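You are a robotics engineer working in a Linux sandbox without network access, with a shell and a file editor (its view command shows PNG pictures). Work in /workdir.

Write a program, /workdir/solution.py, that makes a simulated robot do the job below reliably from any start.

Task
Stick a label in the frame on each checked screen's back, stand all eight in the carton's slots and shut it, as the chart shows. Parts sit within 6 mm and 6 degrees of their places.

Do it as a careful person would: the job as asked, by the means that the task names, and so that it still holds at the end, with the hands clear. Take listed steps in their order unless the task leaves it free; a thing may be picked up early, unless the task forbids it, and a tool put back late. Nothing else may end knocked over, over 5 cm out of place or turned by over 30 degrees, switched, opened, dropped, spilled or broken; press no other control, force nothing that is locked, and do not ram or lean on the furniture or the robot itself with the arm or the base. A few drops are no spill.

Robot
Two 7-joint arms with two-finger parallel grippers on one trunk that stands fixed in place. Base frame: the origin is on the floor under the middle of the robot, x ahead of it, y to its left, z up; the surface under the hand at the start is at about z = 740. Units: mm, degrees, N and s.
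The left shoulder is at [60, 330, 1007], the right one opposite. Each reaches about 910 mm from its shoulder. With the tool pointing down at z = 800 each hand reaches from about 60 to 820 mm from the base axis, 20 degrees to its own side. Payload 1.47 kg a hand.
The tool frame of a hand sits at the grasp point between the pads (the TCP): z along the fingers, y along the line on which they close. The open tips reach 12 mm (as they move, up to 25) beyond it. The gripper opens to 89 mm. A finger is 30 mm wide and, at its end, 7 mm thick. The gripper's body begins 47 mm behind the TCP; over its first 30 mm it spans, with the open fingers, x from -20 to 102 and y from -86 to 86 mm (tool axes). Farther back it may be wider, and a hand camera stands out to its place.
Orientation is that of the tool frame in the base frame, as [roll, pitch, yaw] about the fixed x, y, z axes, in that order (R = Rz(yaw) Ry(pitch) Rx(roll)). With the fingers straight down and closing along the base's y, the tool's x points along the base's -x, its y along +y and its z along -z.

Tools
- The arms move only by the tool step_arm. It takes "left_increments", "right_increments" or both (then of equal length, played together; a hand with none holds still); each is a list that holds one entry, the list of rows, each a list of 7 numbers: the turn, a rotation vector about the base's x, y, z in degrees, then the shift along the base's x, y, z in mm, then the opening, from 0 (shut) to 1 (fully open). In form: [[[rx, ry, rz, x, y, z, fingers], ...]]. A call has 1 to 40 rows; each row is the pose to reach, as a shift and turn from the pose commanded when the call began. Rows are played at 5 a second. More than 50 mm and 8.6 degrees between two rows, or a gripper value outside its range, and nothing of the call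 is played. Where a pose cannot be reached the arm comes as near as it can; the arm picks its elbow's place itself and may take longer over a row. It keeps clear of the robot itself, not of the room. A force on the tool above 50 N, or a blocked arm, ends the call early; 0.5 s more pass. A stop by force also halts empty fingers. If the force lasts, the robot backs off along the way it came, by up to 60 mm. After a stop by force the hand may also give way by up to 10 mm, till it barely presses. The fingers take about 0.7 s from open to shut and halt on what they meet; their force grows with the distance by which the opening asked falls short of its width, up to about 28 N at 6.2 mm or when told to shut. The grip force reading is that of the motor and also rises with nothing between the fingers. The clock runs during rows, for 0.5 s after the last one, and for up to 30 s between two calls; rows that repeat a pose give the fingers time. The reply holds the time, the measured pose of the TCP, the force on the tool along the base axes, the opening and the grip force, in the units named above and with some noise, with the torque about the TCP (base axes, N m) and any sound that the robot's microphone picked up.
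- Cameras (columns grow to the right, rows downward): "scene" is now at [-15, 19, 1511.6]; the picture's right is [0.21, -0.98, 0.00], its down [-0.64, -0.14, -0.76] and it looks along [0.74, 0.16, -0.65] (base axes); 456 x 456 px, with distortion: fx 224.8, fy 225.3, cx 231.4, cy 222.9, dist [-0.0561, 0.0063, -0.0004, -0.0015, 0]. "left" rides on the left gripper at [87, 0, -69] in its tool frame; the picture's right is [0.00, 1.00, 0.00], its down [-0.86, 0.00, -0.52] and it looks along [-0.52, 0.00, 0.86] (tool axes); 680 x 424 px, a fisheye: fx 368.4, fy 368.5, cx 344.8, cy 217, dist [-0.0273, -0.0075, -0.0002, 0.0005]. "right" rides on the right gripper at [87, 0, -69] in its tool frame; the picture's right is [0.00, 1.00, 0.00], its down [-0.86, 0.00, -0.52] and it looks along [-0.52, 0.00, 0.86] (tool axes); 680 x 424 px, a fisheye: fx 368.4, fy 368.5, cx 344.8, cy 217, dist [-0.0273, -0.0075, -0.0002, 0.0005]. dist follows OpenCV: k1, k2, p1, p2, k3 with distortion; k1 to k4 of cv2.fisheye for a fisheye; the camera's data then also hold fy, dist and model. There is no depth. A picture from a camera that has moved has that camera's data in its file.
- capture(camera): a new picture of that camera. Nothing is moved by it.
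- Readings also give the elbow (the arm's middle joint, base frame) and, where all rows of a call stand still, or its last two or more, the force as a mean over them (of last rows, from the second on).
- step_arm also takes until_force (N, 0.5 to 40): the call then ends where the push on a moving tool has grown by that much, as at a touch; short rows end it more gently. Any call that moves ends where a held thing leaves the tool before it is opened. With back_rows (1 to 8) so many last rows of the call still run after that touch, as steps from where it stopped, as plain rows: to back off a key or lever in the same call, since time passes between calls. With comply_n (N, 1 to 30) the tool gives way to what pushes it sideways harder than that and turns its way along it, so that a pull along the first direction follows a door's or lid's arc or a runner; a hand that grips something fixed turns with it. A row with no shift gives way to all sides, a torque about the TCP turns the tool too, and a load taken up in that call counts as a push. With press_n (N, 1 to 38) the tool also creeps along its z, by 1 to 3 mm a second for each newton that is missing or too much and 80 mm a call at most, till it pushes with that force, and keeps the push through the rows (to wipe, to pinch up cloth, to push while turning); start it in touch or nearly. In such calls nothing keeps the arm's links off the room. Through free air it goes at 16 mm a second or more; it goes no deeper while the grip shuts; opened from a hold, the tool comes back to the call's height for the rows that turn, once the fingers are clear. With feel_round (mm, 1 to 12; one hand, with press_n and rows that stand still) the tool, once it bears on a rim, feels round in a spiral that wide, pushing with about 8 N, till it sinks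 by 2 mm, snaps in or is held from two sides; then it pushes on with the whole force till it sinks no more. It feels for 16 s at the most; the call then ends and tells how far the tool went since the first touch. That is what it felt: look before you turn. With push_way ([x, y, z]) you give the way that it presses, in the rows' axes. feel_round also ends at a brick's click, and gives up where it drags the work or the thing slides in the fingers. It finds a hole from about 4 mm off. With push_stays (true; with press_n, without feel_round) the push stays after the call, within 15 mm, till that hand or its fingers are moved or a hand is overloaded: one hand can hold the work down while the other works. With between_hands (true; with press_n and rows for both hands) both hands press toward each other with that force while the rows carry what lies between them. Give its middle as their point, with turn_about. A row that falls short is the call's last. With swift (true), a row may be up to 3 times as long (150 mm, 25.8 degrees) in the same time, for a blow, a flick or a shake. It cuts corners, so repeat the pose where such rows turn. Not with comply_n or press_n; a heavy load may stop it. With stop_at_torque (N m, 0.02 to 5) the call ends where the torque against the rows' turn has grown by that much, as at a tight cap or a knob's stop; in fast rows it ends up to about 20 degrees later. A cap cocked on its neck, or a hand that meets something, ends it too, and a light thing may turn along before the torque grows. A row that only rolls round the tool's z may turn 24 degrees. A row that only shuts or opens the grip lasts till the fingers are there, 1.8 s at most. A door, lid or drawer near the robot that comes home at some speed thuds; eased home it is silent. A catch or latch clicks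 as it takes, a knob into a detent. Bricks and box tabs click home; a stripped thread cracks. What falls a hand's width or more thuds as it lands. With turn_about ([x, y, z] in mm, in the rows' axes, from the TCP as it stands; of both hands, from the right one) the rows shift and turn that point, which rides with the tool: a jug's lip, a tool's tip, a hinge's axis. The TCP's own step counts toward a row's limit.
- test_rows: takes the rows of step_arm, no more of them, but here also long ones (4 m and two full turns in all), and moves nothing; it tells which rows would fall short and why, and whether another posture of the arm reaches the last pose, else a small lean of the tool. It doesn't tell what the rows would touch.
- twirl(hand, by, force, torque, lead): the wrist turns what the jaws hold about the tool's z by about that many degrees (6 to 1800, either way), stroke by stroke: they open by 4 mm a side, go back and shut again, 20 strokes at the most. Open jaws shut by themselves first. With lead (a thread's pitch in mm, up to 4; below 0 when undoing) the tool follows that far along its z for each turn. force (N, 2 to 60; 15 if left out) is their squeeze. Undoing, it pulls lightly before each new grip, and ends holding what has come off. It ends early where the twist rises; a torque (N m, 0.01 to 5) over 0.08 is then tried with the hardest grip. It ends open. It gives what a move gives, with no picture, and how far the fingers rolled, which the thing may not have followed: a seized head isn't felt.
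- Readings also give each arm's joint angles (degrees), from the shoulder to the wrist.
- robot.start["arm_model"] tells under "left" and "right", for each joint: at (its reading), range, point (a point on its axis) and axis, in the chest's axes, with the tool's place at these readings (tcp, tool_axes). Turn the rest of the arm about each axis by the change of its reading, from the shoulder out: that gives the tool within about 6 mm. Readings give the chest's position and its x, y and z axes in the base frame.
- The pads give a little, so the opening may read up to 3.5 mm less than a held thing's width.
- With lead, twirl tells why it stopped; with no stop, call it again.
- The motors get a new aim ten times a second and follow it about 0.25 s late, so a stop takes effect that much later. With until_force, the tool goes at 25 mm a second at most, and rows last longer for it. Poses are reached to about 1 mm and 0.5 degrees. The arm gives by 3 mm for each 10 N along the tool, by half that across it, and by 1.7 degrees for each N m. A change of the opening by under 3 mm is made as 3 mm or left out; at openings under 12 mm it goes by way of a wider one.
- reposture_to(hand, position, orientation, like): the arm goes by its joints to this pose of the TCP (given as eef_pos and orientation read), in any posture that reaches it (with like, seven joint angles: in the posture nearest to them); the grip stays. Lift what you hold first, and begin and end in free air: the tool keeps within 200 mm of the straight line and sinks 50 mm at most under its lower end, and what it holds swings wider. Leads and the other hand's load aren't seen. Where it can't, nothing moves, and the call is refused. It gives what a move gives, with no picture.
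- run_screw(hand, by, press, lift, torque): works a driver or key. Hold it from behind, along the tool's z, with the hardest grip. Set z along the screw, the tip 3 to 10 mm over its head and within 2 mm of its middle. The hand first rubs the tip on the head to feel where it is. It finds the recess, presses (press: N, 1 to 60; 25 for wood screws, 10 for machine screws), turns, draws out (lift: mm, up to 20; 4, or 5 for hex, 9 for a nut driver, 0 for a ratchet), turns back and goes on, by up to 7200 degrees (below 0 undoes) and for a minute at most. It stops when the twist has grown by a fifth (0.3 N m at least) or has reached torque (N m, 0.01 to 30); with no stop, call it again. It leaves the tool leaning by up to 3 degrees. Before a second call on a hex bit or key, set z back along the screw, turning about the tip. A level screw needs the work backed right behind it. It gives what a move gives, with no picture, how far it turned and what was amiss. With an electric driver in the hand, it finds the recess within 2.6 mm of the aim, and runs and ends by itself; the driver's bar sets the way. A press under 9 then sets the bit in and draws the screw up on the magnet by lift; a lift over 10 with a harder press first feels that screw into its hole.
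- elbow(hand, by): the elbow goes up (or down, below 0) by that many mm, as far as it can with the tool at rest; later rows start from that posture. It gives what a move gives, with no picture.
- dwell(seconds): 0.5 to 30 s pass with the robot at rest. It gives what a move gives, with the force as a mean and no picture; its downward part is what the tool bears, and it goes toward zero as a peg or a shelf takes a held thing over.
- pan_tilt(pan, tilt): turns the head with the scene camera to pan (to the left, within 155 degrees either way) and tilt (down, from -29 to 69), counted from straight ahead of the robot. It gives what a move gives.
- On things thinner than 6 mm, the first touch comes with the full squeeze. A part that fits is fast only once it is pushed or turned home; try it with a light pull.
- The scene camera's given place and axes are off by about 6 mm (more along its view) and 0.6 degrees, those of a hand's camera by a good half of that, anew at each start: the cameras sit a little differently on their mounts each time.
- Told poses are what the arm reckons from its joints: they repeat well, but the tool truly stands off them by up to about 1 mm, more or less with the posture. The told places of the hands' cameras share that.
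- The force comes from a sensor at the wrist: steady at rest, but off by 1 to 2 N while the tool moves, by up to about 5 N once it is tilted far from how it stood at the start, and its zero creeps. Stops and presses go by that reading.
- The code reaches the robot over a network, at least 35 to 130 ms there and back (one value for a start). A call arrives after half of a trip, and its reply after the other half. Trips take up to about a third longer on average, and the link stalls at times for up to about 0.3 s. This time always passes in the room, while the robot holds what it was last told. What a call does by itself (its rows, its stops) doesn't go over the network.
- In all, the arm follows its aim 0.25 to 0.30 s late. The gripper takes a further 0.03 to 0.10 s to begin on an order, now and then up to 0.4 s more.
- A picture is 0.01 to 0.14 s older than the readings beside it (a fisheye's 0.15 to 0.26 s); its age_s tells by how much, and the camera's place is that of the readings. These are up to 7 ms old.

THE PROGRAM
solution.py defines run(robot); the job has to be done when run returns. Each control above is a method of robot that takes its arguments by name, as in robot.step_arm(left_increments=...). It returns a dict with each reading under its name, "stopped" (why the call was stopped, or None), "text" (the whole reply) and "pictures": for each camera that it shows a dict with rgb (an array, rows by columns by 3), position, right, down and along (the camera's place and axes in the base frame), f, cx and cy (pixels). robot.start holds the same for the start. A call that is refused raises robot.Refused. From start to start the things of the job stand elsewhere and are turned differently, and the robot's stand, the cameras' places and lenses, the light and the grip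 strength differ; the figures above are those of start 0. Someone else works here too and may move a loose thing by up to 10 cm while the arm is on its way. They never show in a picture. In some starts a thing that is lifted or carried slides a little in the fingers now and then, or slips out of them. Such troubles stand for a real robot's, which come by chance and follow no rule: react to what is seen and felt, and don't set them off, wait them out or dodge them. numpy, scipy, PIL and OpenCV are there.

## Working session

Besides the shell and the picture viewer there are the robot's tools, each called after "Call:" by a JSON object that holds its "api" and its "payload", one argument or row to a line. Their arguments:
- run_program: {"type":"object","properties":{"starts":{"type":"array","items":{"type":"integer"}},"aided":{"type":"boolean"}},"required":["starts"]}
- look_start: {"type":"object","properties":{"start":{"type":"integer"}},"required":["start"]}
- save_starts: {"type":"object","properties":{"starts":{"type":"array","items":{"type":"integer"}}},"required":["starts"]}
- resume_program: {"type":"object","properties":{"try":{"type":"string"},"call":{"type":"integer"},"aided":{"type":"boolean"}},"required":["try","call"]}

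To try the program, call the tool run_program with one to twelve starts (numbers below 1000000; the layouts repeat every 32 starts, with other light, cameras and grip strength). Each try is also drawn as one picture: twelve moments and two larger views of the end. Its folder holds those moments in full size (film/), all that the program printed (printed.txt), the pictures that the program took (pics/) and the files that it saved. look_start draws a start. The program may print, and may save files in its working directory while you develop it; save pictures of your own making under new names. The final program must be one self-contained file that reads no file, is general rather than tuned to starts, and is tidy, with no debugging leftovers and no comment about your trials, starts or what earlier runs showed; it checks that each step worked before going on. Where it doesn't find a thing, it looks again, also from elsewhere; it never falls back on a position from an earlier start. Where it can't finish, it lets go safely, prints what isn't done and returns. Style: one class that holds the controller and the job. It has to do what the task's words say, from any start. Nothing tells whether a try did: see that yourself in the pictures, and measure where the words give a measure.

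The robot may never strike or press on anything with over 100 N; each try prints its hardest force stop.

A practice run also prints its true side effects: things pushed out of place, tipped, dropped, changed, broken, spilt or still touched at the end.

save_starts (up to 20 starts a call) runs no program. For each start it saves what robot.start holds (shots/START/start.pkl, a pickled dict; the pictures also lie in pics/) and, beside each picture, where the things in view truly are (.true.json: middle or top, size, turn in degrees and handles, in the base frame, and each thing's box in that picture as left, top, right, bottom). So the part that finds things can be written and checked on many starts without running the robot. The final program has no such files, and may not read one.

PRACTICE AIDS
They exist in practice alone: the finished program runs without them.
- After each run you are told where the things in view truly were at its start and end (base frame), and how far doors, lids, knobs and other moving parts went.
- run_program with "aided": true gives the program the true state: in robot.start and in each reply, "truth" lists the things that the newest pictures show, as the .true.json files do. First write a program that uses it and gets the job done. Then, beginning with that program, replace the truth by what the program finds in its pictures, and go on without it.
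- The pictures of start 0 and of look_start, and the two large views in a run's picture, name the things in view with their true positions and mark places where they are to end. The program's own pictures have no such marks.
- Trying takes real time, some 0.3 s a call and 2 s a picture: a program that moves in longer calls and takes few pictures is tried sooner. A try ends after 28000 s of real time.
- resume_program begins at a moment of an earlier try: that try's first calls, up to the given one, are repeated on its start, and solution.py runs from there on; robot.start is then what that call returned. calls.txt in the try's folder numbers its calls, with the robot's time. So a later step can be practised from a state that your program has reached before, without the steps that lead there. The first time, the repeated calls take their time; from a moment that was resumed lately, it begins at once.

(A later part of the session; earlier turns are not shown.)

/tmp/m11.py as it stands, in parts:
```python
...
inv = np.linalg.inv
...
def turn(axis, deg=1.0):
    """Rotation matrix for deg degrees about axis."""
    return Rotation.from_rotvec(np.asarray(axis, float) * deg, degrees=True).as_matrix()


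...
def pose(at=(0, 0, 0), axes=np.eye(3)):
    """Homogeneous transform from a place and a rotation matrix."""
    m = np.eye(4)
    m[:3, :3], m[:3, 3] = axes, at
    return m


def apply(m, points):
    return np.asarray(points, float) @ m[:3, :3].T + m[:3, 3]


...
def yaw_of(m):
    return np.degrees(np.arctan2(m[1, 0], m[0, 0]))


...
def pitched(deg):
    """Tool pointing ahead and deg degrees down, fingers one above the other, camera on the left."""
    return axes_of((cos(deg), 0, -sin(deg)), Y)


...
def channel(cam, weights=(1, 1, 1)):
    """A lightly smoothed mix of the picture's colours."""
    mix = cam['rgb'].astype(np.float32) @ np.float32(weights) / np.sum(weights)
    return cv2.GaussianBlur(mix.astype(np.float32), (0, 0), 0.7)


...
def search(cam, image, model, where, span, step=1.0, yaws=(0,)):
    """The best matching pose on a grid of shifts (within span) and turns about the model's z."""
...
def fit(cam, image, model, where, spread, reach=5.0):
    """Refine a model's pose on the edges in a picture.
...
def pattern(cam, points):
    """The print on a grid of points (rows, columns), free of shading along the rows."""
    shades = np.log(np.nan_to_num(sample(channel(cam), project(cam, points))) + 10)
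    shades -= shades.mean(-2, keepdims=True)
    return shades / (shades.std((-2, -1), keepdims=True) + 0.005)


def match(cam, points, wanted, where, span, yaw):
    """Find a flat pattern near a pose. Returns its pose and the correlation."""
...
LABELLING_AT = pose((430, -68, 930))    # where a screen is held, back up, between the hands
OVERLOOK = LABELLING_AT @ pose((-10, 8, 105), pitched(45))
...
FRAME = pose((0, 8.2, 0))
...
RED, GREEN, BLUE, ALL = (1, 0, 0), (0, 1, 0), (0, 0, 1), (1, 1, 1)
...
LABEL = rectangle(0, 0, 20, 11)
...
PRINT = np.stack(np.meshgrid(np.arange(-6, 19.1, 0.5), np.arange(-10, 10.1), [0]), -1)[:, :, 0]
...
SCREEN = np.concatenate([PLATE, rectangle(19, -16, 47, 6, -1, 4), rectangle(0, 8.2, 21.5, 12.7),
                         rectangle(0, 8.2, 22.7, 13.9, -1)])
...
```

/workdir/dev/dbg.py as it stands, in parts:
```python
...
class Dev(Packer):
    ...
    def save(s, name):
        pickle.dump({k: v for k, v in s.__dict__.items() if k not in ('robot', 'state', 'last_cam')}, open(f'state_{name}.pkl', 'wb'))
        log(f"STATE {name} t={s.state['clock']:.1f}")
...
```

View /workdir/dev/chk/audit_a.png

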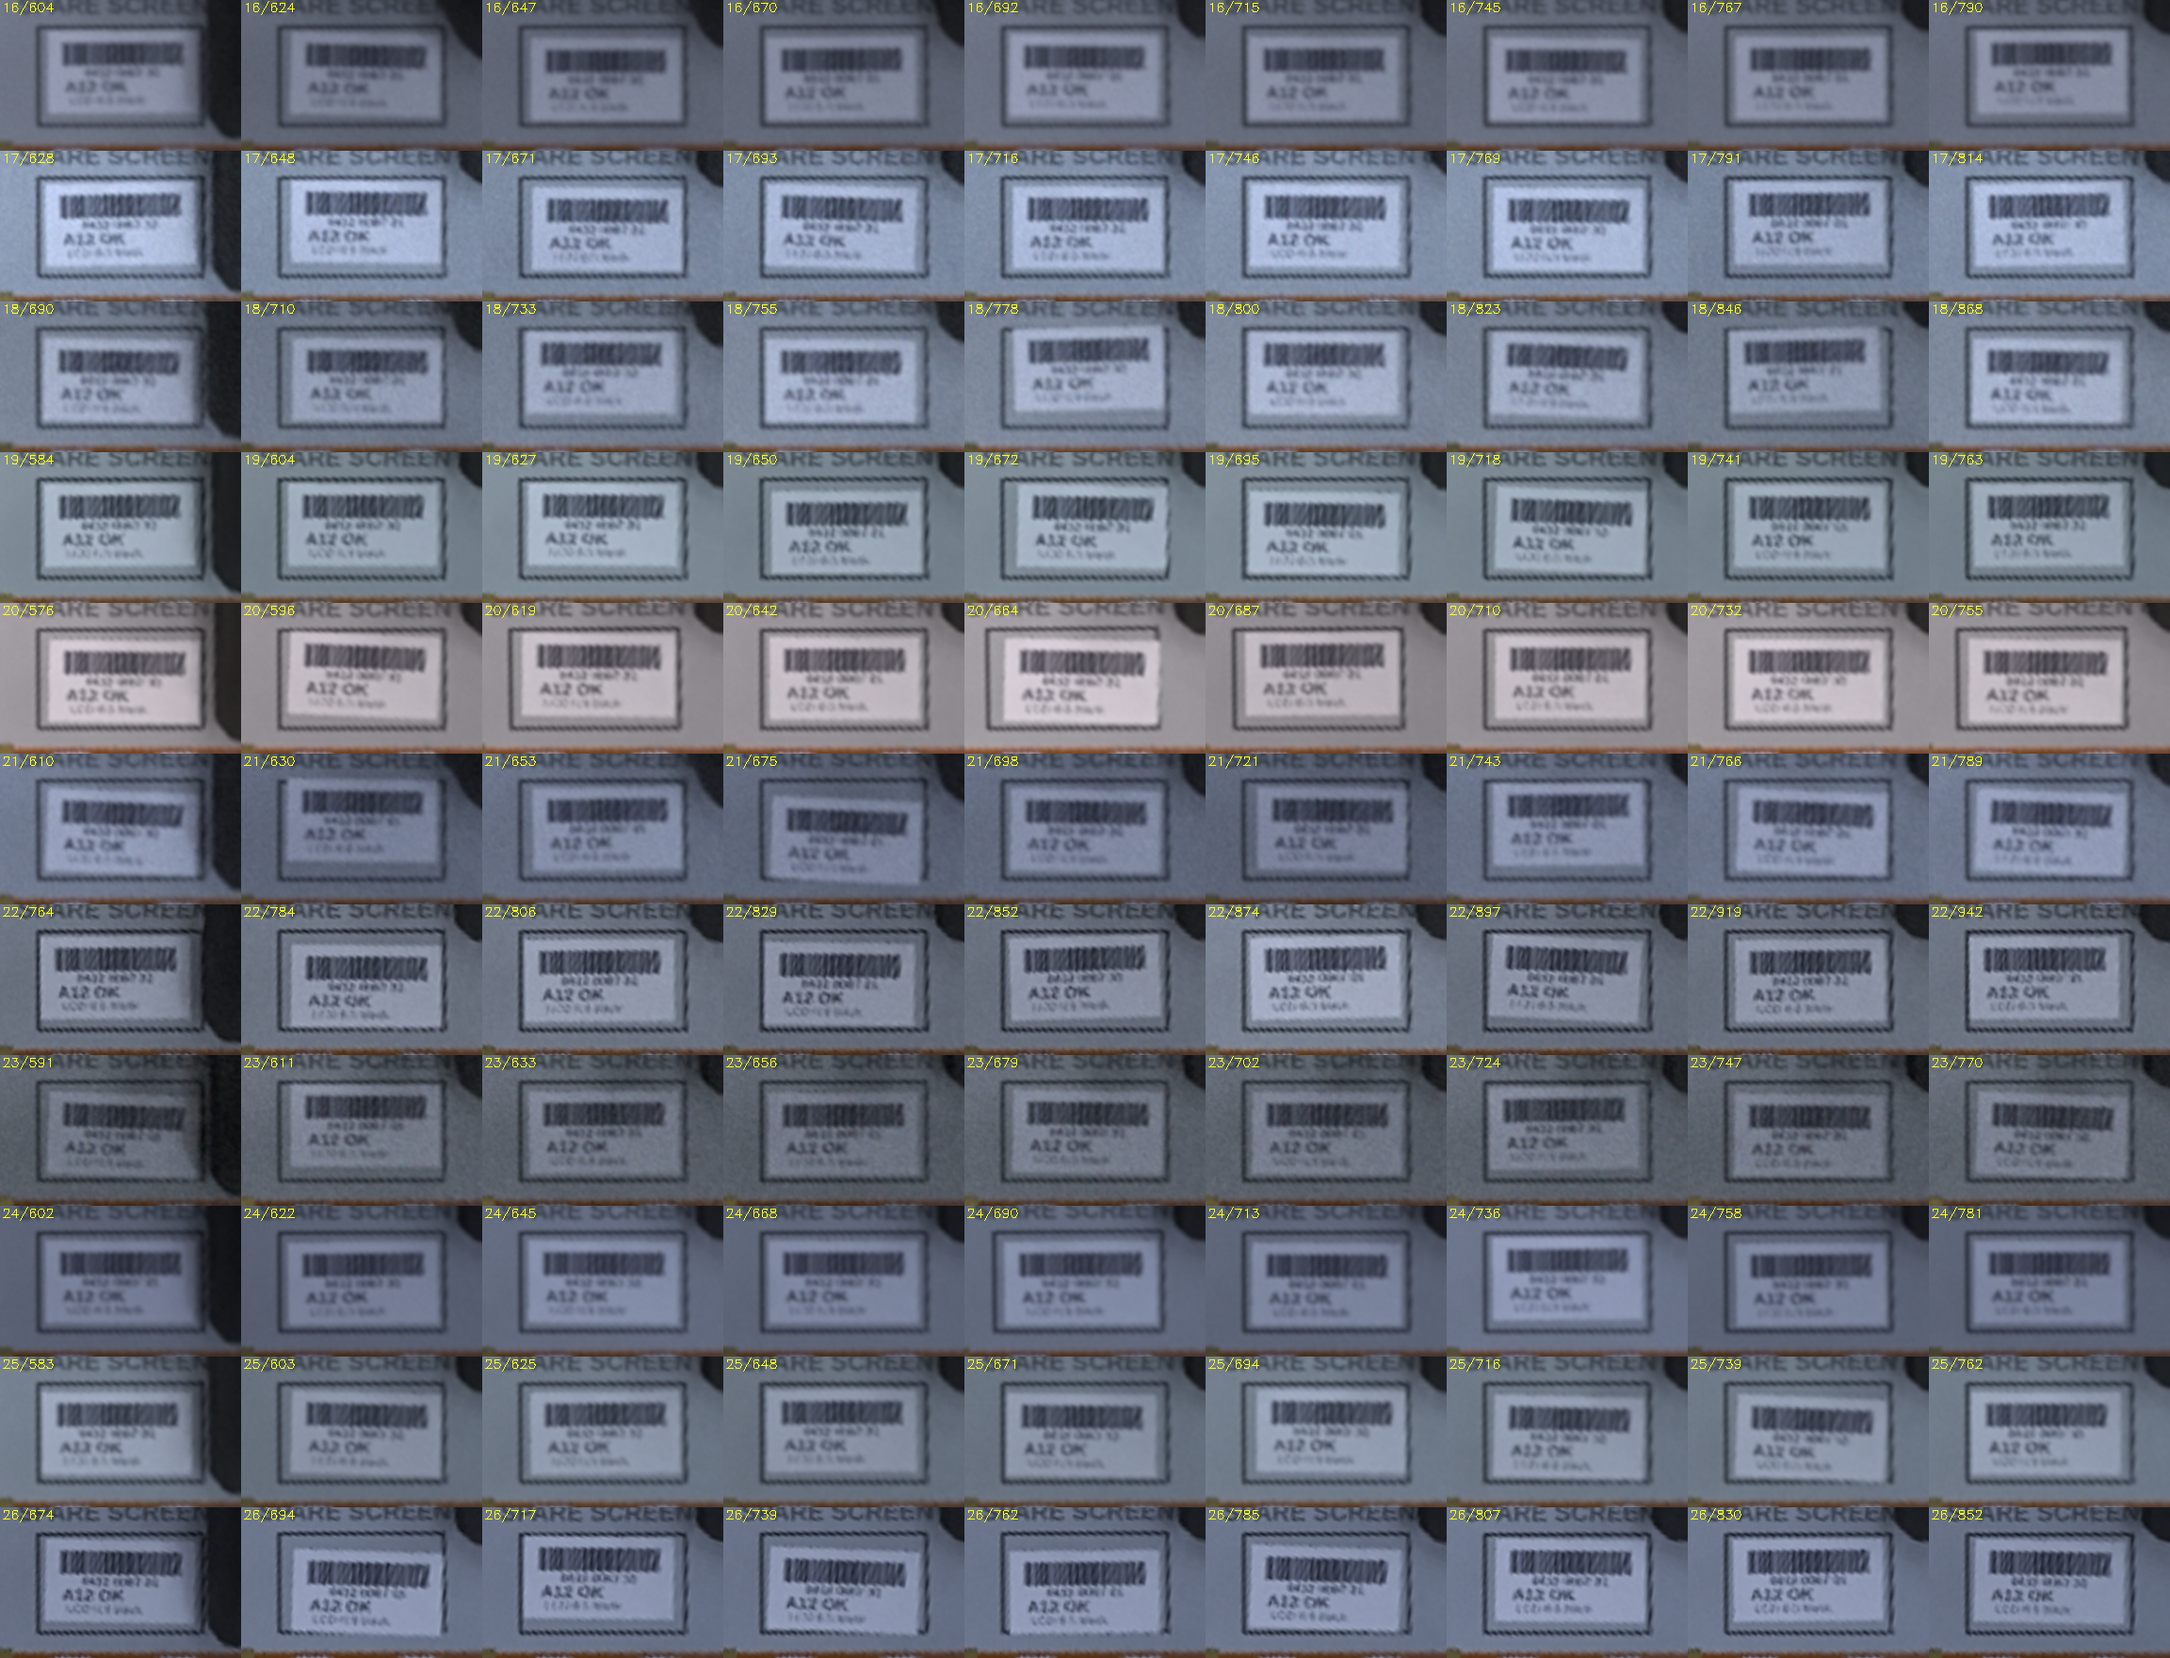

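Call:
{"api": "run_program", "payload": {
  "starts": [27,28,29,30,31]
}}

```text
start 27: the program ran to its end; ended at 1289 s after 775 calls; force stops 0; side effects: none; picture: runs/118_start27/film.png
truly, at the start (base frame, mm): checked screen middle [505.0, 430.0, 783.0], turned 0.0 degrees; stock label middle [587.0, -28.0, 815.0], turned -90.0 degrees; checked screen middle [535.0, 430.0, 783.0], turned 0.0 degrees; stock label middle [587.0, -60.0, 815.0], turned -90.0 degrees; checked screen middle [565.0, 430.0, 783.0], turned 0.0 degrees; stock label middle [587.0, -92.0, 815.0], turned -90.0 degrees; checked screen middle [595.0, 430.0, 783.0], turned 0.0 degrees; stock label middle [587.0, -124.0, 815.0], turned -90.0 degrees; checked screen middle [625.0, 430.0, 783.0], turned 0.0 degrees; stock label middle [587.0, -156.0, 815.0], turned -90.0 degrees; checked screen middle [655.0, 430.0, 783.0], turned 0.0 degrees; stock label middle [587.0, -188.0, 815.0], turned -90.0 degrees; checked screen middle [685.0, 430.0, 783.0], turned 0.0 degrees; stock label middle [587.0, -220.0, 815.0], turned -90.0 degrees; checked screen middle [715.0, 430.0, 783.0], turned 0.0 degrees; stock label middle [587.0, -252.0, 815.0], turned -90.0 degrees
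truly, at the end (base frame, mm): checked screen middle [710.0, 150.0, 781.0], turned -5.0 degrees; stock label middle [604.0, 149.0, 789.0], turned 84.0 degrees; checked screen middle [696.0, 149.0, 781.0], turned -5.0 degrees; stock label middle [618.0, 151.0, 788.0], turned 90.0 degrees; checked screen middle [680.0, 150.0, 781.0], turned -5.0 degrees; stock label middle [633.0, 151.0, 790.0], turned 90.0 degrees; checked screen middle [665.0, 150.0, 781.0], turned -5.0 degrees; stock label middle [648.0, 151.0, 787.0], turned 88.0 degrees; checked screen middle [650.0, 152.0, 781.0], turned -5.0 degrees; stock label middle [664.0, 151.0, 789.0], turned 90.0 degrees; checked screen middle [635.0, 150.0, 781.0], turned -5.0 degrees; checked screen middle [620.0, 150.0, 781.0], turned -5.0 degrees; checked screen middle [605.0, 150.0, 781.0], turned -5.0 degrees; slotted screen carton left dust flap middle [655.0, 216.0, 824.0], turned to 1.0 degrees (shut 0.0, open 150.0); slotted screen carton tuck flap middle [590.0, 150.0, 815.0], turned to 4.5 degrees (shut 4.0, open 90.0); slotted screen carton lid middle [657.0, 150.0, 826.0], turned to -0.0 degrees (shut 0.0, open 175.0)
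truly, parts that move: slotted screen carton left dust flap turns from 0 (shut) to 150 (open) degrees: 142 at the start, 1 to 142.1 on the way, 1 at the end; slotted screen carton right dust flap turns from 0 (shut) to 150 (open) degrees: 142 at the start, 142 to 142.1 on the way, 142.1 at the end; slotted screen carton tuck flap turns from 4 (shut) to 90 (open) degrees: 18 at the start, 4.5 to 19 on the way, 4.5 at the end; slotted screen carton lid turns from 0 (shut) to 175 (open) degrees: 112 at the start, -0 to 126.7 on the way, -0 at the end
All eight screens are labelled and packed, and the carton is shut.

start 28: the program ran to its end; ended at 1601 s after 982 calls; force stops 0; side effects: none; picture: runs/118_start28/film.png
truly, at the start (base frame, mm): checked screen middle [455.0, 330.0, 783.0], turned 0.0 degrees; stock label middle [537.0, -128.0, 815.0], turned -90.0 degrees; checked screen middle [485.0, 330.0, 783.0], turned 0.0 degrees; stock label middle [537.0, -160.0, 815.0], turned -90.0 degrees; checked screen middle [515.0, 330.0, 783.0], turned 0.0 degrees; stock label middle [537.0, -192.0, 815.0], turned -90.0 degrees; checked screen middle [545.0, 330.0, 783.0], turned 0.0 degrees; stock label middle [537.0, -224.0, 815.0], turned -90.0 degrees; checked screen middle [575.0, 330.0, 783.0], turned 0.0 degrees; stock label middle [537.0, -256.0, 815.0], turned -90.0 degrees; checked screen middle [605.0, 330.0, 783.0], turned 0.0 degrees; stock label middle [537.0, -288.0, 815.0], turned -90.0 degrees; checked screen middle [635.0, 330.0, 783.0], turned 0.0 degrees; stock label middle [537.0, -320.0, 815.0], turned -90.0 degrees; checked screen middle [665.0, 330.0, 783.0], turned 0.0 degrees; stock label middle [537.0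, -352.0, 815.0], turned -90.0 degrees
truly, at the end (base frame, mm): checked screen middle [660.0, 49.0, 781.0], turned 5.0 degrees; stock label middle [554.0, 49.0, 789.0], turned 89.0 degrees; checked screen middle [645.0, 49.0, 781.0], turned 5.0 degrees; stock label middle [569.0, 48.0, 791.0], turned -90.0 degrees; checked screen middle [631.0, 49.0, 781.0], turned 5.0 degrees; stock label middle [584.0, 49.0, 790.0], turned 90.0 degrees; checked screen middle [615.0, 49.0, 781.0], turned 5.0 degrees; stock label middle [598.0, 49.0, 789.0], turned 94.0 degrees; checked screen middle [600.0, 48.0, 781.0], turned 5.0 degrees; stock label middle [613.0, 48.0, 789.0], turned 90.0 degrees; checked screen middle [585.0, 50.0, 781.0], turned 5.0 degrees; stock label middle [629.0, 49.0, 791.0], turned 85.0 degrees; checked screen middle [570.0, 48.0, 781.0], turned 5.0 degrees; checked screen middle [555.0, 49.0, 781.0], turned 5.0 degrees; slotted screen carton left dust flap middle [605.0, 116.0, 824.0], turned to 1.0 degrees (shut 0.0, open 150.0); slotted screen carton tuck flap middle [540.0, 50.0, 815.0], turned to 4.5 degrees (shut 4.0, open 90.0)
truly, parts that move: slotted screen carton left dust flap turns from 0 (shut) to 150 (open) degrees: 1 at the start, 1 to 1 on the way, 1 at the end; slotted screen carton tuck flap turns from 4 (shut) to 90 (open) degrees: 4.5 at the start, 4.5 to 4.5 on the way, 4.5 at the end
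All eight screens are labelled and packed, and the carton is shut.

start 29: the program ran to its end; ended at 1541 s after 959 calls; force stops 0; side effects: none; picture: runs/118_start29/film.png
truly, at the start (base frame, mm): checked screen middle [405.0, 380.0, 783.0], turned 0.0 degrees; stock label middle [487.0, -78.0, 815.0], turned -90.0 degrees; checked screen middle [435.0, 380.0, 783.0], turned 0.0 degrees; stock label middle [487.0, -110.0, 815.0], turned -90.0 degrees; checked screen middle [465.0, 380.0, 783.0], turned 0.0 degrees; stock label middle [487.0, -142.0, 815.0], turned -90.0 degrees; checked screen middle [495.0, 380.0, 783.0], turned 0.0 degrees; stock label middle [487.0, -174.0, 815.0], turned -90.0 degrees; checked screen middle [525.0, 380.0, 783.0], turned 0.0 degrees; stock label middle [487.0, -206.0, 815.0], turned -90.0 degrees; checked screen middle [555.0, 380.0, 783.0], turned 0.0 degrees; stock label middle [487.0, -238.0, 815.0], turned -90.0 degrees; checked screen middle [585.0, 380.0, 783.0], turned 0.0 degrees; stock label middle [487.0, -270.0, 815.0], turned -90.0 degrees; checked screen middle [615.0, 380.0, 783.0], turned 0.0 degrees; stock label middle [487.0, -302.0, 815.0], turned -90.0 degrees
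truly, at the end (base frame, mm): checked screen middle [610.0, 100.0, 781.0], turned 165.0 degrees; stock label middle [503.0, 101.0, 789.0], turned -99.0 degrees; checked screen middle [595.0, 99.0, 781.0], turned 165.0 degrees; stock label middle [518.0, 103.0, 790.0], turned -90.0 degrees; checked screen middle [580.0, 101.0, 781.0], turned 165.0 degrees; stock label middle [533.0, 102.0, 790.0], turned -87.0 degrees; checked screen middle [565.0, 100.0, 781.0], turned 165.0 degrees; stock label middle [548.0, 102.0, 790.0], turned -90.0 degrees; checked screen middle [550.0, 102.0, 781.0], turned 165.0 degrees; stock label middle [563.0, 100.0, 790.0], turned 90.0 degrees; checked screen middle [535.0, 101.0, 781.0], turned 162.0 degrees; checked screen middle [520.0, 101.0, 781.0], turned 165.0 degrees; checked screen middle [505.0, 101.0, 781.0], turned 164.0 degrees; slotted screen carton left dust flap middle [555.0, 167.0, 824.0], turned to 1.0 degrees (shut 0.0, open 150.0); slotted screen carton lid middle [557.0, 101.0, 826.0], turned to -0.0 degrees (shut 0.0, open 175.0); slotted screen carton tuck flap middle [490.0, 101.0, 815.0], turned to 4.5 degrees (shut 4.0, open 90.0)
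truly, parts that move: slotted screen carton left dust flap turns from 0 (shut) to 150 (open) degrees: 1 at the start, 1 to 1 on the way, 1 at the end; slotted screen carton lid turns from 0 (shut) to 175 (open) degrees: -0 at the start, -0 to -0 on the way, -0 at the end; slotted screen carton tuck flap turns from 4 (shut) to 90 (open) degrees: 4.5 at the start, 4.5 to 4.5 on the way, 4.5 at the end
All eight screens are labelled and packed, and the carton is shut.

start 30: the program ran to its end; ended at 1279 s after 776 calls; force stops 0; side effects: none; picture: runs/118_start30/film.png
truly, at the start (base frame, mm): checked screen middle [455.0, 430.0, 783.0], turned 0.0 degrees; stock label middle [537.0, -28.0, 815.0], turned -90.0 degrees; checked screen middle [485.0, 430.0, 783.0], turned 0.0 degrees; stock label middle [537.0, -60.0, 815.0], turned -90.0 degrees; checked screen middle [515.0, 430.0, 783.0], turned 0.0 degrees; stock label middle [537.0, -92.0, 815.0], turned -90.0 degrees; checked screen middle [545.0, 430.0, 783.0], turned 0.0 degrees; stock label middle [537.0, -124.0, 815.0], turned -90.0 degrees; checked screen middle [575.0, 430.0, 783.0], turned 0.0 degrees; stock label middle [537.0, -156.0, 815.0], turned -90.0 degrees; checked screen middle [605.0, 430.0, 783.0], turned 0.0 degrees; stock label middle [537.0, -188.0, 815.0], turned -90.0 degrees; checked screen middle [635.0, 430.0, 783.0], turned 0.0 degrees; stock label middle [537.0, -220.0, 815.0], turned -90.0 degrees; checked screen middle [665.0, 430.0, 783.0], turned 0.0 degrees; stock label middle [537.0, -252.0, 815.0], turned -90.0 degrees
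truly, at the end (base frame, mm): checked screen middle [660.0, 149.0, 781.0], turned 174.0 degrees; stock label middle [554.0, 149.0, 789.0], turned 90.0 degrees; checked screen middle [646.0, 150.0, 781.0], turned 174.0 degrees; stock label middle [568.0, 149.0, 789.0], turned -90.0 degrees; checked screen middle [631.0, 150.0, 781.0], turned 180.0 degrees; stock label middle [585.0, 147.0, 790.0], turned -160.0 degrees; checked screen middle [616.0, 150.0, 781.0], turned 180.0 degrees; stock label middle [600.0, 151.0, 789.0], turned -168.0 degrees; checked screen middle [601.0, 150.0, 781.0], turned 180.0 degrees; checked screen middle [586.0, 148.0, 781.0], turned 180.0 degrees; checked screen middle [570.0, 149.0, 781.0], turned 174.0 degrees; checked screen middle [556.0, 149.0, 781.0], turned 174.0 degrees; slotted screen carton left dust flap middle [605.0, 216.0, 824.0], turned to 1.0 degrees (shut 0.0, open 150.0); slotted screen carton lid middle [607.0, 150.0, 826.0], turned to -0.0 degrees (shut 0.0, open 175.0); slotted screen carton tuck flap middle [540.0, 150.0, 815.0], turned to 4.5 degrees (shut 4.0, open 90.0); slotted screen carton right dust flap middle [605.0, 84.0, 824.0], turned to 1.0 degrees (shut 0.0, open 150.0)
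truly, parts that move: slotted screen carton left dust flap turns from 0 (shut) to 150 (open) degrees: 1 at the start, 1 to 1 on the way, 1 at the end; slotted screen carton lid turns from 0 (shut) to 175 (open) degrees: -0 at the start, -0 to -0 on the way, -0 at the end; slotted screen carton tuck flap turns from 4 (shut) to 90 (open) degrees: 4.5 at the start, 4.5 to 4.5 on the way, 4.5 at the end; slotted screen carton right dust flap turns from 0 (shut) to 150 (open) degrees: 1 at the start, 1 to 1 on the way, 1 at the end
All eight screens are labelled and packed, and the carton is shut.

start 31: the program ran to its end; ended at 1408 s after 832 calls; force stops 0; side effects: none; picture: runs/118_start31/film.png
truly, at the start (base frame, mm): checked screen middle [405.0, 280.0, 783.0], turned 0.0 degrees; stock label middle [487.0, -178.0, 815.0], turned -90.0 degrees; checked screen middle [435.0, 280.0, 783.0], turned 0.0 degrees; stock label middle [487.0, -210.0, 815.0], turned -90.0 degrees; checked screen middle [465.0, 280.0, 783.0], turned 0.0 degrees; stock label middle [487.0, -242.0, 815.0], turned -90.0 degrees; checked screen middle [495.0, 280.0, 783.0], turned 0.0 degrees; stock label middle [487.0, -274.0, 815.0], turned -90.0 degrees; checked screen middle [525.0, 280.0, 783.0], turned 0.0 degrees; stock label middle [487.0, -306.0, 815.0], turned -90.0 degrees; checked screen middle [555.0, 280.0, 783.0], turned 0.0 degrees; stock label middle [487.0, -338.0, 815.0], turned -90.0 degrees; checked screen middle [585.0, 280.0, 783.0], turned 0.0 degrees; stock label middle [487.0, -370.0, 815.0], turned -90.0 degrees; checked screen middle [615.0, 280.0, 783.0], turned 0.0 degrees; stock label middle [487.0, -402.0, 815.0], turned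 -90.0 degrees
truly, at the end (base frame, mm): checked screen middle [610.0, -1.0, 781.0], turned 2.0 degrees; stock label middle [504.0, 1.0, 791.0], turned -93.0 degrees; checked screen middle [595.0, 1.0, 781.0], turned 1.0 degrees; stock label middle [518.0, 0.0, 790.0], turned 90.0 degrees; checked screen middle [580.0, -1.0, 781.0], turned 1.0 degrees; stock label middle [534.0, 1.0, 789.0], turned 90.0 degrees; checked screen middle [566.0, -1.0, 781.0], turned 2.0 degrees; stock label middle [548.0, 1.0, 790.0], turned 90.0 degrees; checked screen middle [550.0, 1.0, 781.0], turned 2.0 degrees; stock label middle [564.0, -2.0, 789.0], turned 90.0 degrees; checked screen middle [535.0, 0.0, 781.0], turned 1.0 degrees; checked screen middle [520.0, 1.0, 781.0], turned 2.0 degrees; checked screen middle [505.0, 1.0, 781.0], turned 1.0 degrees; slotted screen carton left dust flap middle [555.0, 66.0, 824.0], turned to 1.0 degrees (shut 0.0, open 150.0); slotted screen carton lid middle [557.0, 0.0, 826.0], turned to -0.0 degrees (shut 0.0, open 175.0); slotted screen carton tuck flap middle [490.0, 0.0, 815.0], turned to 4.5 degrees (shut 4.0, open 90.0)
truly, parts that move: slotted screen carton left dust flap turns from 0 (shut) to 150 (open) degrees: 1 at the start, 1 to 1 on the way, 1 at the end; slotted screen carton lid turns from 0 (shut) to 175 (open) degrees: -0 at the start, -0 to -0 on the way, -0 at the end; slotted screen carton tuck flap turns from 4 (shut) to 90 (open) degrees: 4.5 at the start, 4.5 to 4.5 on the way, 4.5 at the end
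All eight screens are labelled and packed, and the carton is shut.
```

```bash
cd /workdir/dev; cat > audit2.py <<'EOF'
import sys, glob, json, os
sys.path.insert(0,'/tmp')
import numpy as np, cv2
from PIL import Image
from m11 import *
def load(p):
    c=json.load(open(p[:-4]+'.json')); c['rgb']=np.array(Image.open(p).convert('RGB'))
    c['pose']=pose(c['position'],np.column_stack([c['right'],c['down'],c['along']])); return c
CAM=OVERLOOK@pose((87,0,-69))
num=lambda p:int(os.path.basename(p).split('_')[0])
worst=[]
for d in sys.argv[1:]:
    pics=sorted(glob.glob(d+'/pics/*_right.png'),key=num)
    near=[np.linalg.norm(np.array(json.load(open(p[:-4]+'.json'))['position'])-CAM[:3,3])<45 for p in pics]
    kinds=''.join('O' if k else 'x' for k in near)
    parts=kinds.rstrip('x'); start=parts.rfind('x')
    # the print, from the first label on the dispenser
    cam=load(pics[2]); im=channel(cam,BLUE)
    tool=cam['pose']@inv(pose((87,0,-69),np.column_stack([(0,1,0),(-0.857,0,-0.515),(-0.515,0,0.857)])))
    near0=tool@inv(pose((-33,0,60),pitched(45))); near0=pose(near0[:3,3],turn(Z,yaw_of(near0))); near0[2,3]=815.5
    lab=search(cam,im,LABEL,near0,(12,12,0),1,range(-12,13,4)); lab,sh=fit(cam,im,LABEL,lab,(5,5,5,0,0,5))
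    prt=pattern(cam,apply(lab,PRINT))
    out=[]
    for p in pics[start+3:len(parts)][-8:]:
        cam=load(p); im=channel(cam,BLUE)
        s=search(cam,im,SCREEN,LABELLING_AT,(20,20,0),1,range(-8,9,2))
        s,share=fit(cam,im,SCREEN,s,(5,5,1.5,1,1,3),3)
        l,score=match(cam,PRINT,prt,s@FRAME,8,9)
        o=inv(s@FRAME)@l
        out.append((np.hypot(o[0,3],o[1,3]),yaw_of(o),score,share))
    a=np.array(out); worst.append(a)
    print(os.path.basename(d),kinds,'\n   mm',np.round(a[:,0],1),'deg',np.round(a[:,1],1),'score>=%.2f share>=%.2f'%(a[:,2].min(),a[:,3].min()),flush=True)
a=np.concatenate(worst); print(len(a),'max mm %.1f max deg %.1f'%(a[:,0].max(),abs(a[:,1]).max()))
EOF
timeout 560 python3 audit2.py ../runs/116_start* ../runs/117_start* ../runs/118_start*
```

```text
116_start16 xxxOOxOOxOOxOOxOOxOOxOOxOOOOOOOOOOxx 
   mm [0.7 1.1 1.1 0.5 1.1 1.1 0.6 1. ] deg [-2.   0.   0.5 -0.5  0.5 -1.5 -0.5  0. ] score>=0.96 share>=0.67
116_start17 xxxOOxOOxOOxOOOxOOxOOxOOxOOOOOOOOOOxx 
   mm [1.5 1.1 1.  0.6 0.6 0.8 1.  0.8] deg [-1.  -1.  -2.  -1.  -1.  -1.  -0.   0.5] score>=0.97 share>=0.78
116_start18 xxxOOxOOxOOOxOOxOOxOOxOOxOOOOOOOOOOOOxx 
   mm [1.6 1.6 1.1 2.8 1.4 0.8 2.1 0.9] deg [-1.  -1.5 -0.5  0.5 -1.  -3.   1.  -1.5] score>=0.95 share>=0.74
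116_start19 xxxOOxOOxOOxOOxOOxOOxOOxOOOOOOOOOOxx 
   mm [0.8 1.  1.3 1.8 1.7 1.1 0.5 0.9] deg [ 0.  -1.   0.5 -0.5 -0.5 -1.5 -0.5  0.5] score>=0.96 share>=0.78
116_start20 xxxOOxOOxOOxOOxOOxOOxOOxOOOOOOOOOOxx 
   mm [0.8 1.6 0.2 1.1 1.8 0.6 0.4 1.6] deg [-2.  -1.  -0.  -2.  -0.  -0.  -0.5 -1.5] score>=0.97 share>=0.63
117_start21 xxxOOxOOxOOxOOOxOOxOOxOOxOOOOOOOOOOxx 
   mm [2.5 1.  2.8 0.3 1.5 1.5 0.9 0.8] deg [-1.   0.5 -2.5 -1.5 -1.   0.5 -2.5 -2. ] score>=0.96 share>=0.73
117_start22 xxxOOOxOOxOOxOOxOOxOOOxOOxOOOOOOOOOOOxx 
   mm [1.8 1.  1.6 0.8 0.8 0.9 0.2 1.7] deg [-1.5 -0.  -1.   1.5  1.  -3.5 -0.  -0.5] score>=0.96 share>=0.82
117_start23 xxxOOxOOxOOxOOxOOxOOxOOxOOOOOOOOOOxx 
   mm [1.7 0.2 0.8 0.6 0.5 1.2 1.  1.1] deg [-1.  -1.   0.  -1.5 -1.5 -0.  -1.5 -3. ] score>=0.96 share>=0.82
117_start24 xxxOOxOOxOOxOOxOOxOOxOOxOOOOOOOOOOxx 
   mm [0.4 0.  0.2 1.  0.8 0.8 0.9 0.3] deg [-0.5 -1.5 -1.  -0.  -0.5  0.   0.5 -0.5] score>=0.97 share>=0.58
117_start25 xxxOOxOOxOOxOOxOOxOOxOOxOOOOOOOOOOxx 
   mm [1.  0.5 0.9 1.2 1.3 1.3 1.7 1. ] deg [-1.   0.5  0.5 -0.5 -0.  -1.5 -2.  -0. ] score>=0.95 share>=0.78
117_start26 xxxOOxOOxOOxOOxOOxOOxOOxOOOOOOOOOOxx 
   mm [2.9 1.9 2.  2.3 1.5 0.9 0.8 0.6] deg [-1.5 -1.5 -2.5 -0.  -2.  -1.5  0.5 -2. ] score>=0.96 share>=0.76
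118_start27 xxxOOxOOxOOxOOxOOxOOxOOxOOOOOOOOOOxx 
   mm [0.9 2.5 2.8 2.  2.  1.  1.9 1.1] deg [-0.5  0.5 -1.  -1.  -2.  -0.5 -1.  -0.5] score>=0.96 share>=0.77
118_start28 xxxOOxOOxOOxOOxOOxOOxOOxOOOOOOOOOOxx 
   mm [3.6 2.  1.1 0.6 1.1 0.8 1.5 1. ] deg [ 0.  -0.5 -0.5 -1.5 -1.  -1.5  1.  -0. ] score>=0.96 share>=0.73
118_start29 xxxOOOxOOOxOOOxOOOOxOOxOOxOOxOOOOOOOOOOxx 
   mm [2.8 0.6 1.5 0.7 0.6 1.3 1.5 0.7] deg [-2.   1.  -3.5 -1.   1.   0.   1.5 -0. ] score>=0.96 share>=0.80
118_start30 xxxOOxOOxOOxOOxOOxOOxOOxOOOOOOOOOOxx 
   mm [0.6 0.9 1.1 2.5 1.3 0.6 0.4 0.6] deg [ 0.  -2.5  1.   0.   0.5  1.5 -0.5 -0.5] score>=0.95 share>=0.76
118_start31 xxxOOxOOxOOxOOxOOxOOxOOxOOOOOOOOOOOxx 
   mm [1.7 1.  1.1 1.4 0.3 0.9 0.4 1. ] deg [-2.  -0.  -1.  -0.5 -2.  -0.5 -0.5  0. ] score>=0.96 share>=0.79
128 max mm 3.6 max deg 3.5
```

```bash
cd /workdir/runs/118_start27; ls pics | grep png | sort -n | tail -6; ls film; tail -50 calls.txt | tr '\n' ';'; cd /workdir; python3 - <<'EOF'
import glob,os
from PIL import Image
num=lambda p:int(os.path.basename(p).split('_')[0])
rows=[]
for d in ('runs/118_start27','runs/118_start28'):
    ps=sorted(glob.glob(d+'/pics/*.png'),key=num)[-3:]
    print(ps); rows.append([Image.open(p).convert('RGB') for p in ps])
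im=Image.new('RGB',(680*3,424*2))
for j,r in enumerate(rows):
    for i,t in enumerate(r): im.paste(t,(680*i,424*j))
im.save('dev/chk/end_27_28.png')
EOF
```

```text
781_right.png
785_left.png
792_left.png
799_left.png
800_right.png
835_right.png
00_0s.png
01_46s.png
02_79s.png
03_130s.png
04_205s.png
05_293s.png
06_449s.png
07_589s.png
08_734s.png
09_905s.png
10_1062s.png
11_1289s.png
726 1196.4 s step_arm;727 1200.8 s step_arm;728 1202.0 s step_arm;729 1203.4 s step_arm;730 1205.0 s step_arm;731 1205.1 s capture;732 1209.6 s step_arm;733 1211.2 s step_arm;734 1212.8 s step_arm;735 1218.0 s step_arm;736 1219.9 s step_arm;737 1221.9 s step_arm;738 1221.9 s capture;739 1222.0 s capture;740 1226.4 s step_arm;741 1231.8 s step_arm;742 1233.2 s step_arm;743 1239.5 s step_arm;744 1241.7 s step_arm;745 1243.9 s step_arm;746 1245.3 s step_arm;747 1246.7 s step_arm;748 1248.1 s step_arm;749 1249.5 s step_arm;750 1251.0 s step_arm;751 1252.4 s step_arm;752 1253.8 s step_arm;753 1255.2 s step_arm;754 1256.6 s step_arm;755 1258.1 s step_arm;756 1259.5 s step_arm;757 1260.9 s step_arm;758 1262.3 s step_arm;759 1263.7 s step_arm;760 1265.2 s step_arm;761 1267.6 s step_arm;762 1269.4 s step_arm;763 1271.4 s step_arm;764 1272.8 s step_arm;765 1274.2 s step_arm;766 1275.7 s step_arm;767 1277.1 s step_arm;768 1278.5 s step_arm;769 1279.9 s step_arm;770 1281.3 s step_arm;771 1283.8 s step_arm;772 1285.2 s step_arm;773 1285.2 s capture;774 1287.1 s step_arm;775 1288.7 s step_arm;['runs/118_start27/pics/799_left.png', 'runs/118_start27/pics/800_right.png', 'runs/118_start27/pics/835_right.png']
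['runs/118_start28/pics/1017_left.png', 'runs/118_start28/pics/1018_right.png', 'runs/118_start28/pics/1048_right.png']
```

View /workdir/dev/chk/end_27_28.png

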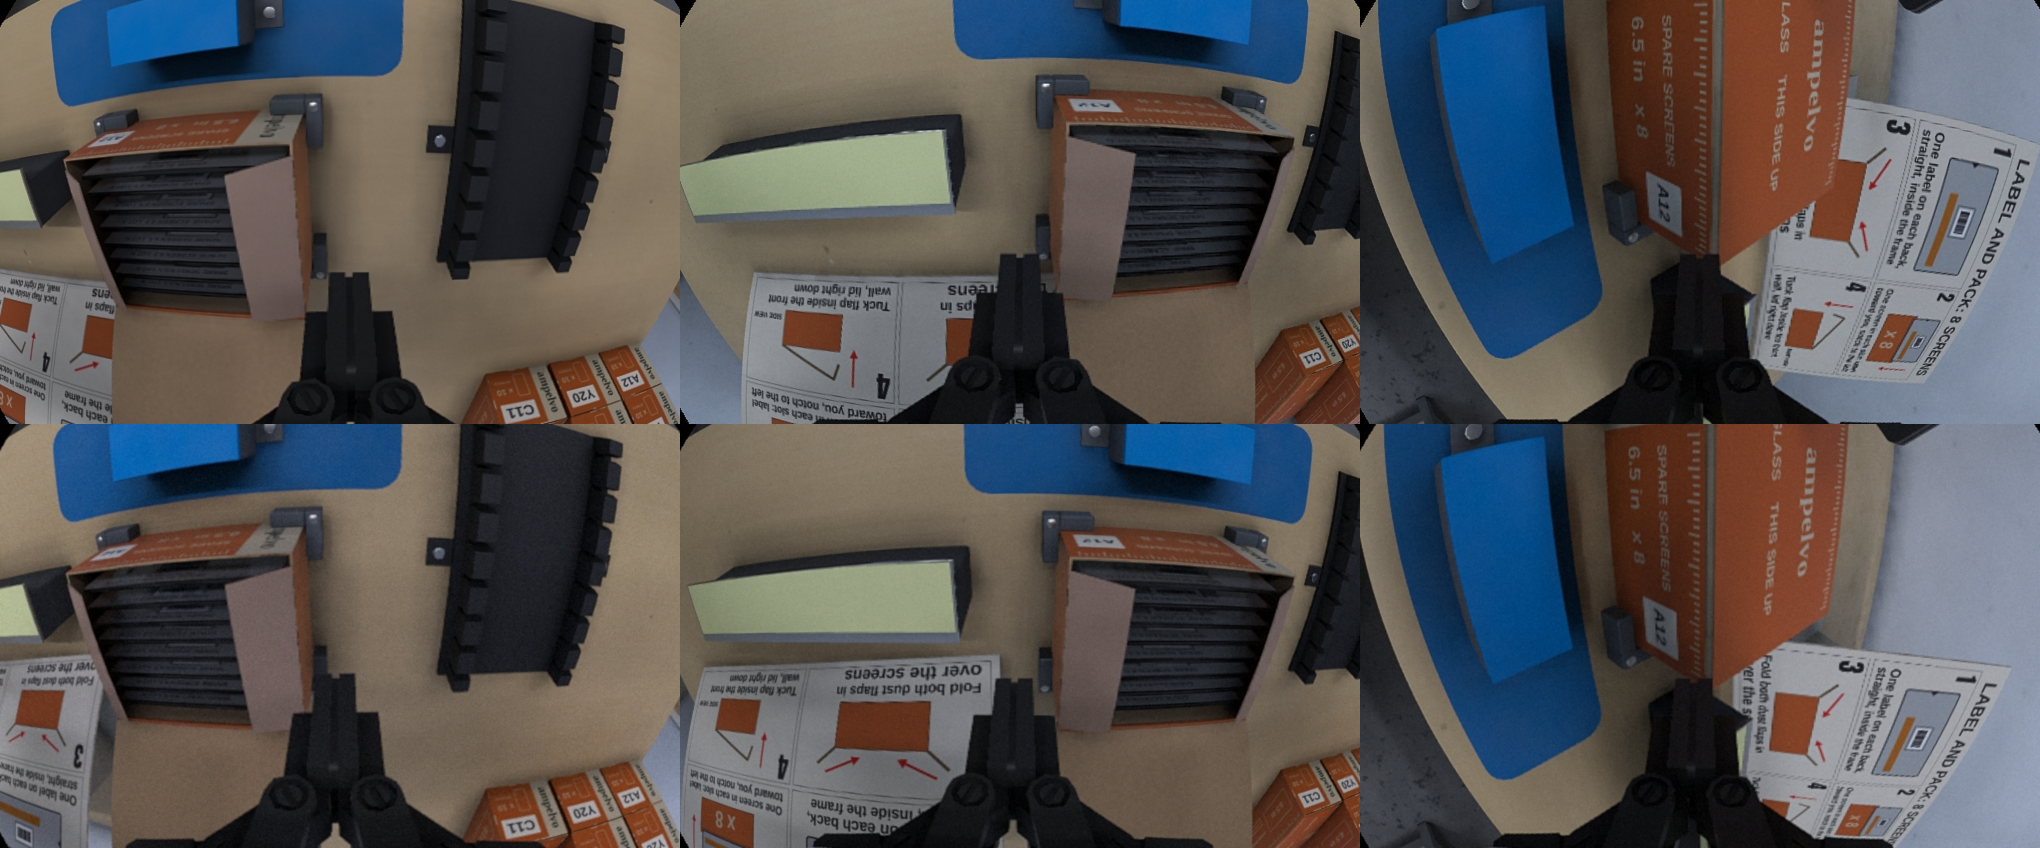

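View /workdir/runs/118_start27/film.png

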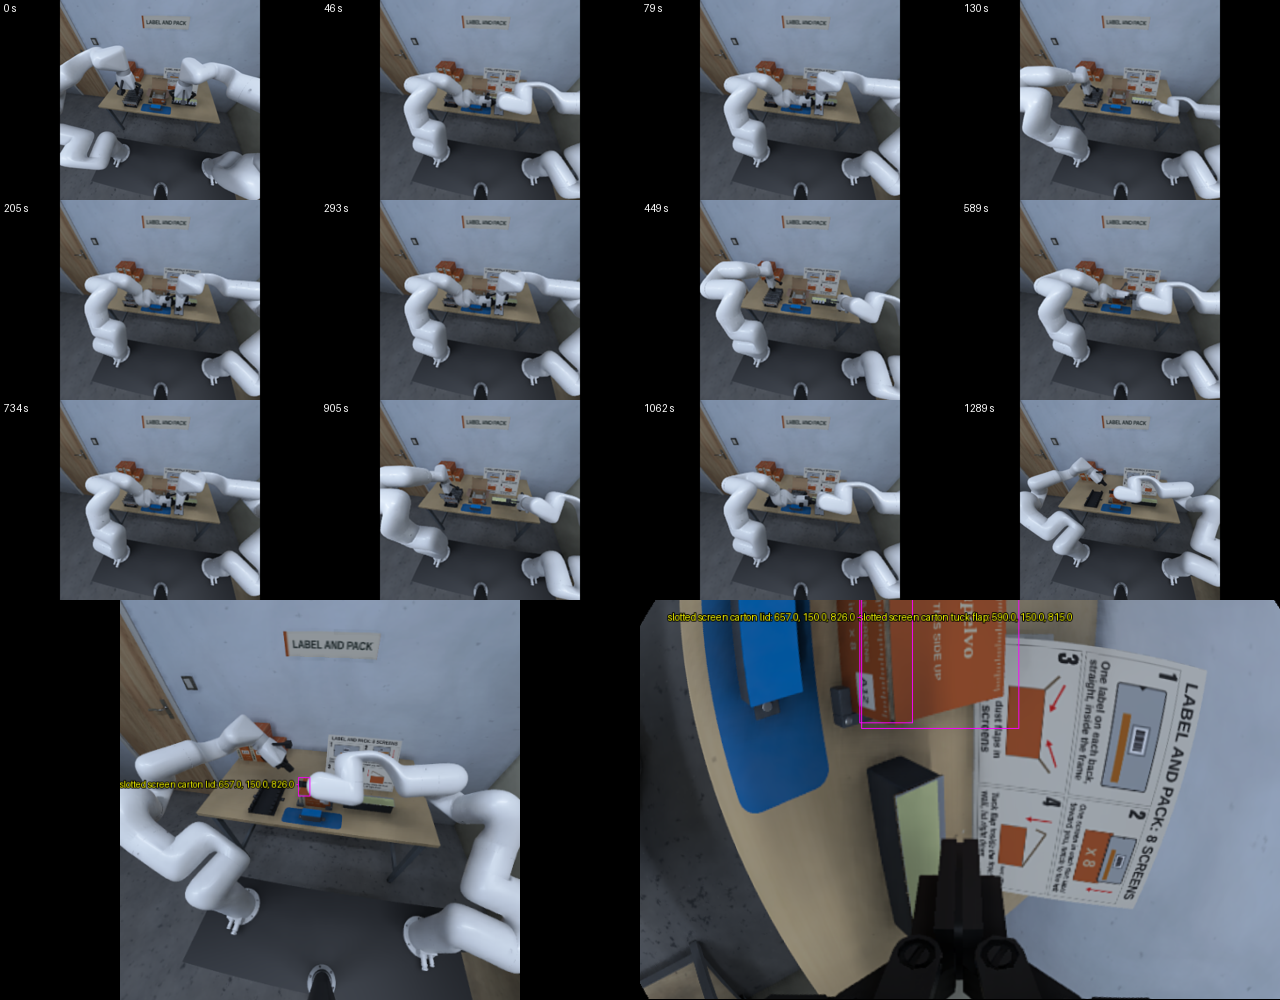

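```bash
cd /workdir; python3 - <<'EOF'
import glob,os
from PIL import Image, ImageDraw
num=lambda p:int(os.path.basename(p).split('_')[0])
ds=sorted(glob.glob('runs/11[678]_start*'),key=lambda d:int(d.split('start')[1]))
W,H=250,250
im=Image.new('RGB',(W*9,H*6))
for n,d in enumerate(ds):
    ps=sorted(glob.glob(d+'/pics/*.png'),key=num)[-3:]
    for i,(p,box) in enumerate(zip(ps,((40,50,360,370),(320,50,640,370),(200,0,520,320)))):
        t=Image.open(p).convert('RGB').crop(box).resize((W,H))
        ImageDraw.Draw(t).text((3,3),d[-2:]+' '+os.path.basename(p),fill=(255,255,0))
        im.paste(t,(W*(3*(n%3)+i),H*(n//3)))
im.save('dev/chk/ends.png')
# calls between pictures, labelling phase
for d in ds:
    L=[l.split(None,3) for l in open(d+'/calls.txt')]
    gaps=[];g=0
    for l in L:
        if l[3].strip().startswith('capture'): gaps.append(g); g=0
        else: g+=1
    print(d[-2:],len(L),'captures',len(gaps),'long gaps',[x for x in gaps if x>=14])
EOF
```

```text
16 782 captures 79 long gaps [38, 38, 40, 40, 37, 42, 38, 37, 32]
17 802 captures 83 long gaps [37, 36, 39, 39, 43, 41, 36, 38, 29]
18 849 captures 87 long gaps [33, 34, 35, 29, 45, 34, 83, 35, 22]
19 756 captures 78 long gaps [35, 37, 35, 40, 34, 38, 36, 36, 32]
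20 747 captures 78 long gaps [36, 36, 35, 39, 38, 35, 39, 26, 30]
21 779 captures 81 long gaps [36, 38, 36, 36, 37, 37, 38, 36, 30]
22 930 captures 87 long gaps [35, 35, 38, 91, 49, 62, 55, 34, 30]
23 762 captures 78 long gaps [37, 38, 37, 39, 30, 38, 39, 40, 31]
24 769 captures 78 long gaps [34, 35, 34, 36, 37, 35, 46, 53, 26]
25 754 captures 78 long gaps [37, 38, 37, 36, 29, 38, 35, 40, 31]
26 840 captures 78 long gaps [42, 47, 42, 88, 57, 36, 29, 37, 29]
27 775 captures 80 long gaps [40, 37, 37, 36, 36, 38, 38, 38, 33]
28 982 captures 78 long gaps [90, 87, 39, 37, 76, 67, 88, 37, 28]
29 959 captures 91 long gaps [34, 47, 90, 38, 39, 55, 63, 38, 30]
30 776 captures 78 long gaps [37, 45, 35, 26, 35, 35, 67, 36, 27]
31 832 captures 81 long gaps [36, 67, 37, 47, 40, 40, 40, 39, 31]
```

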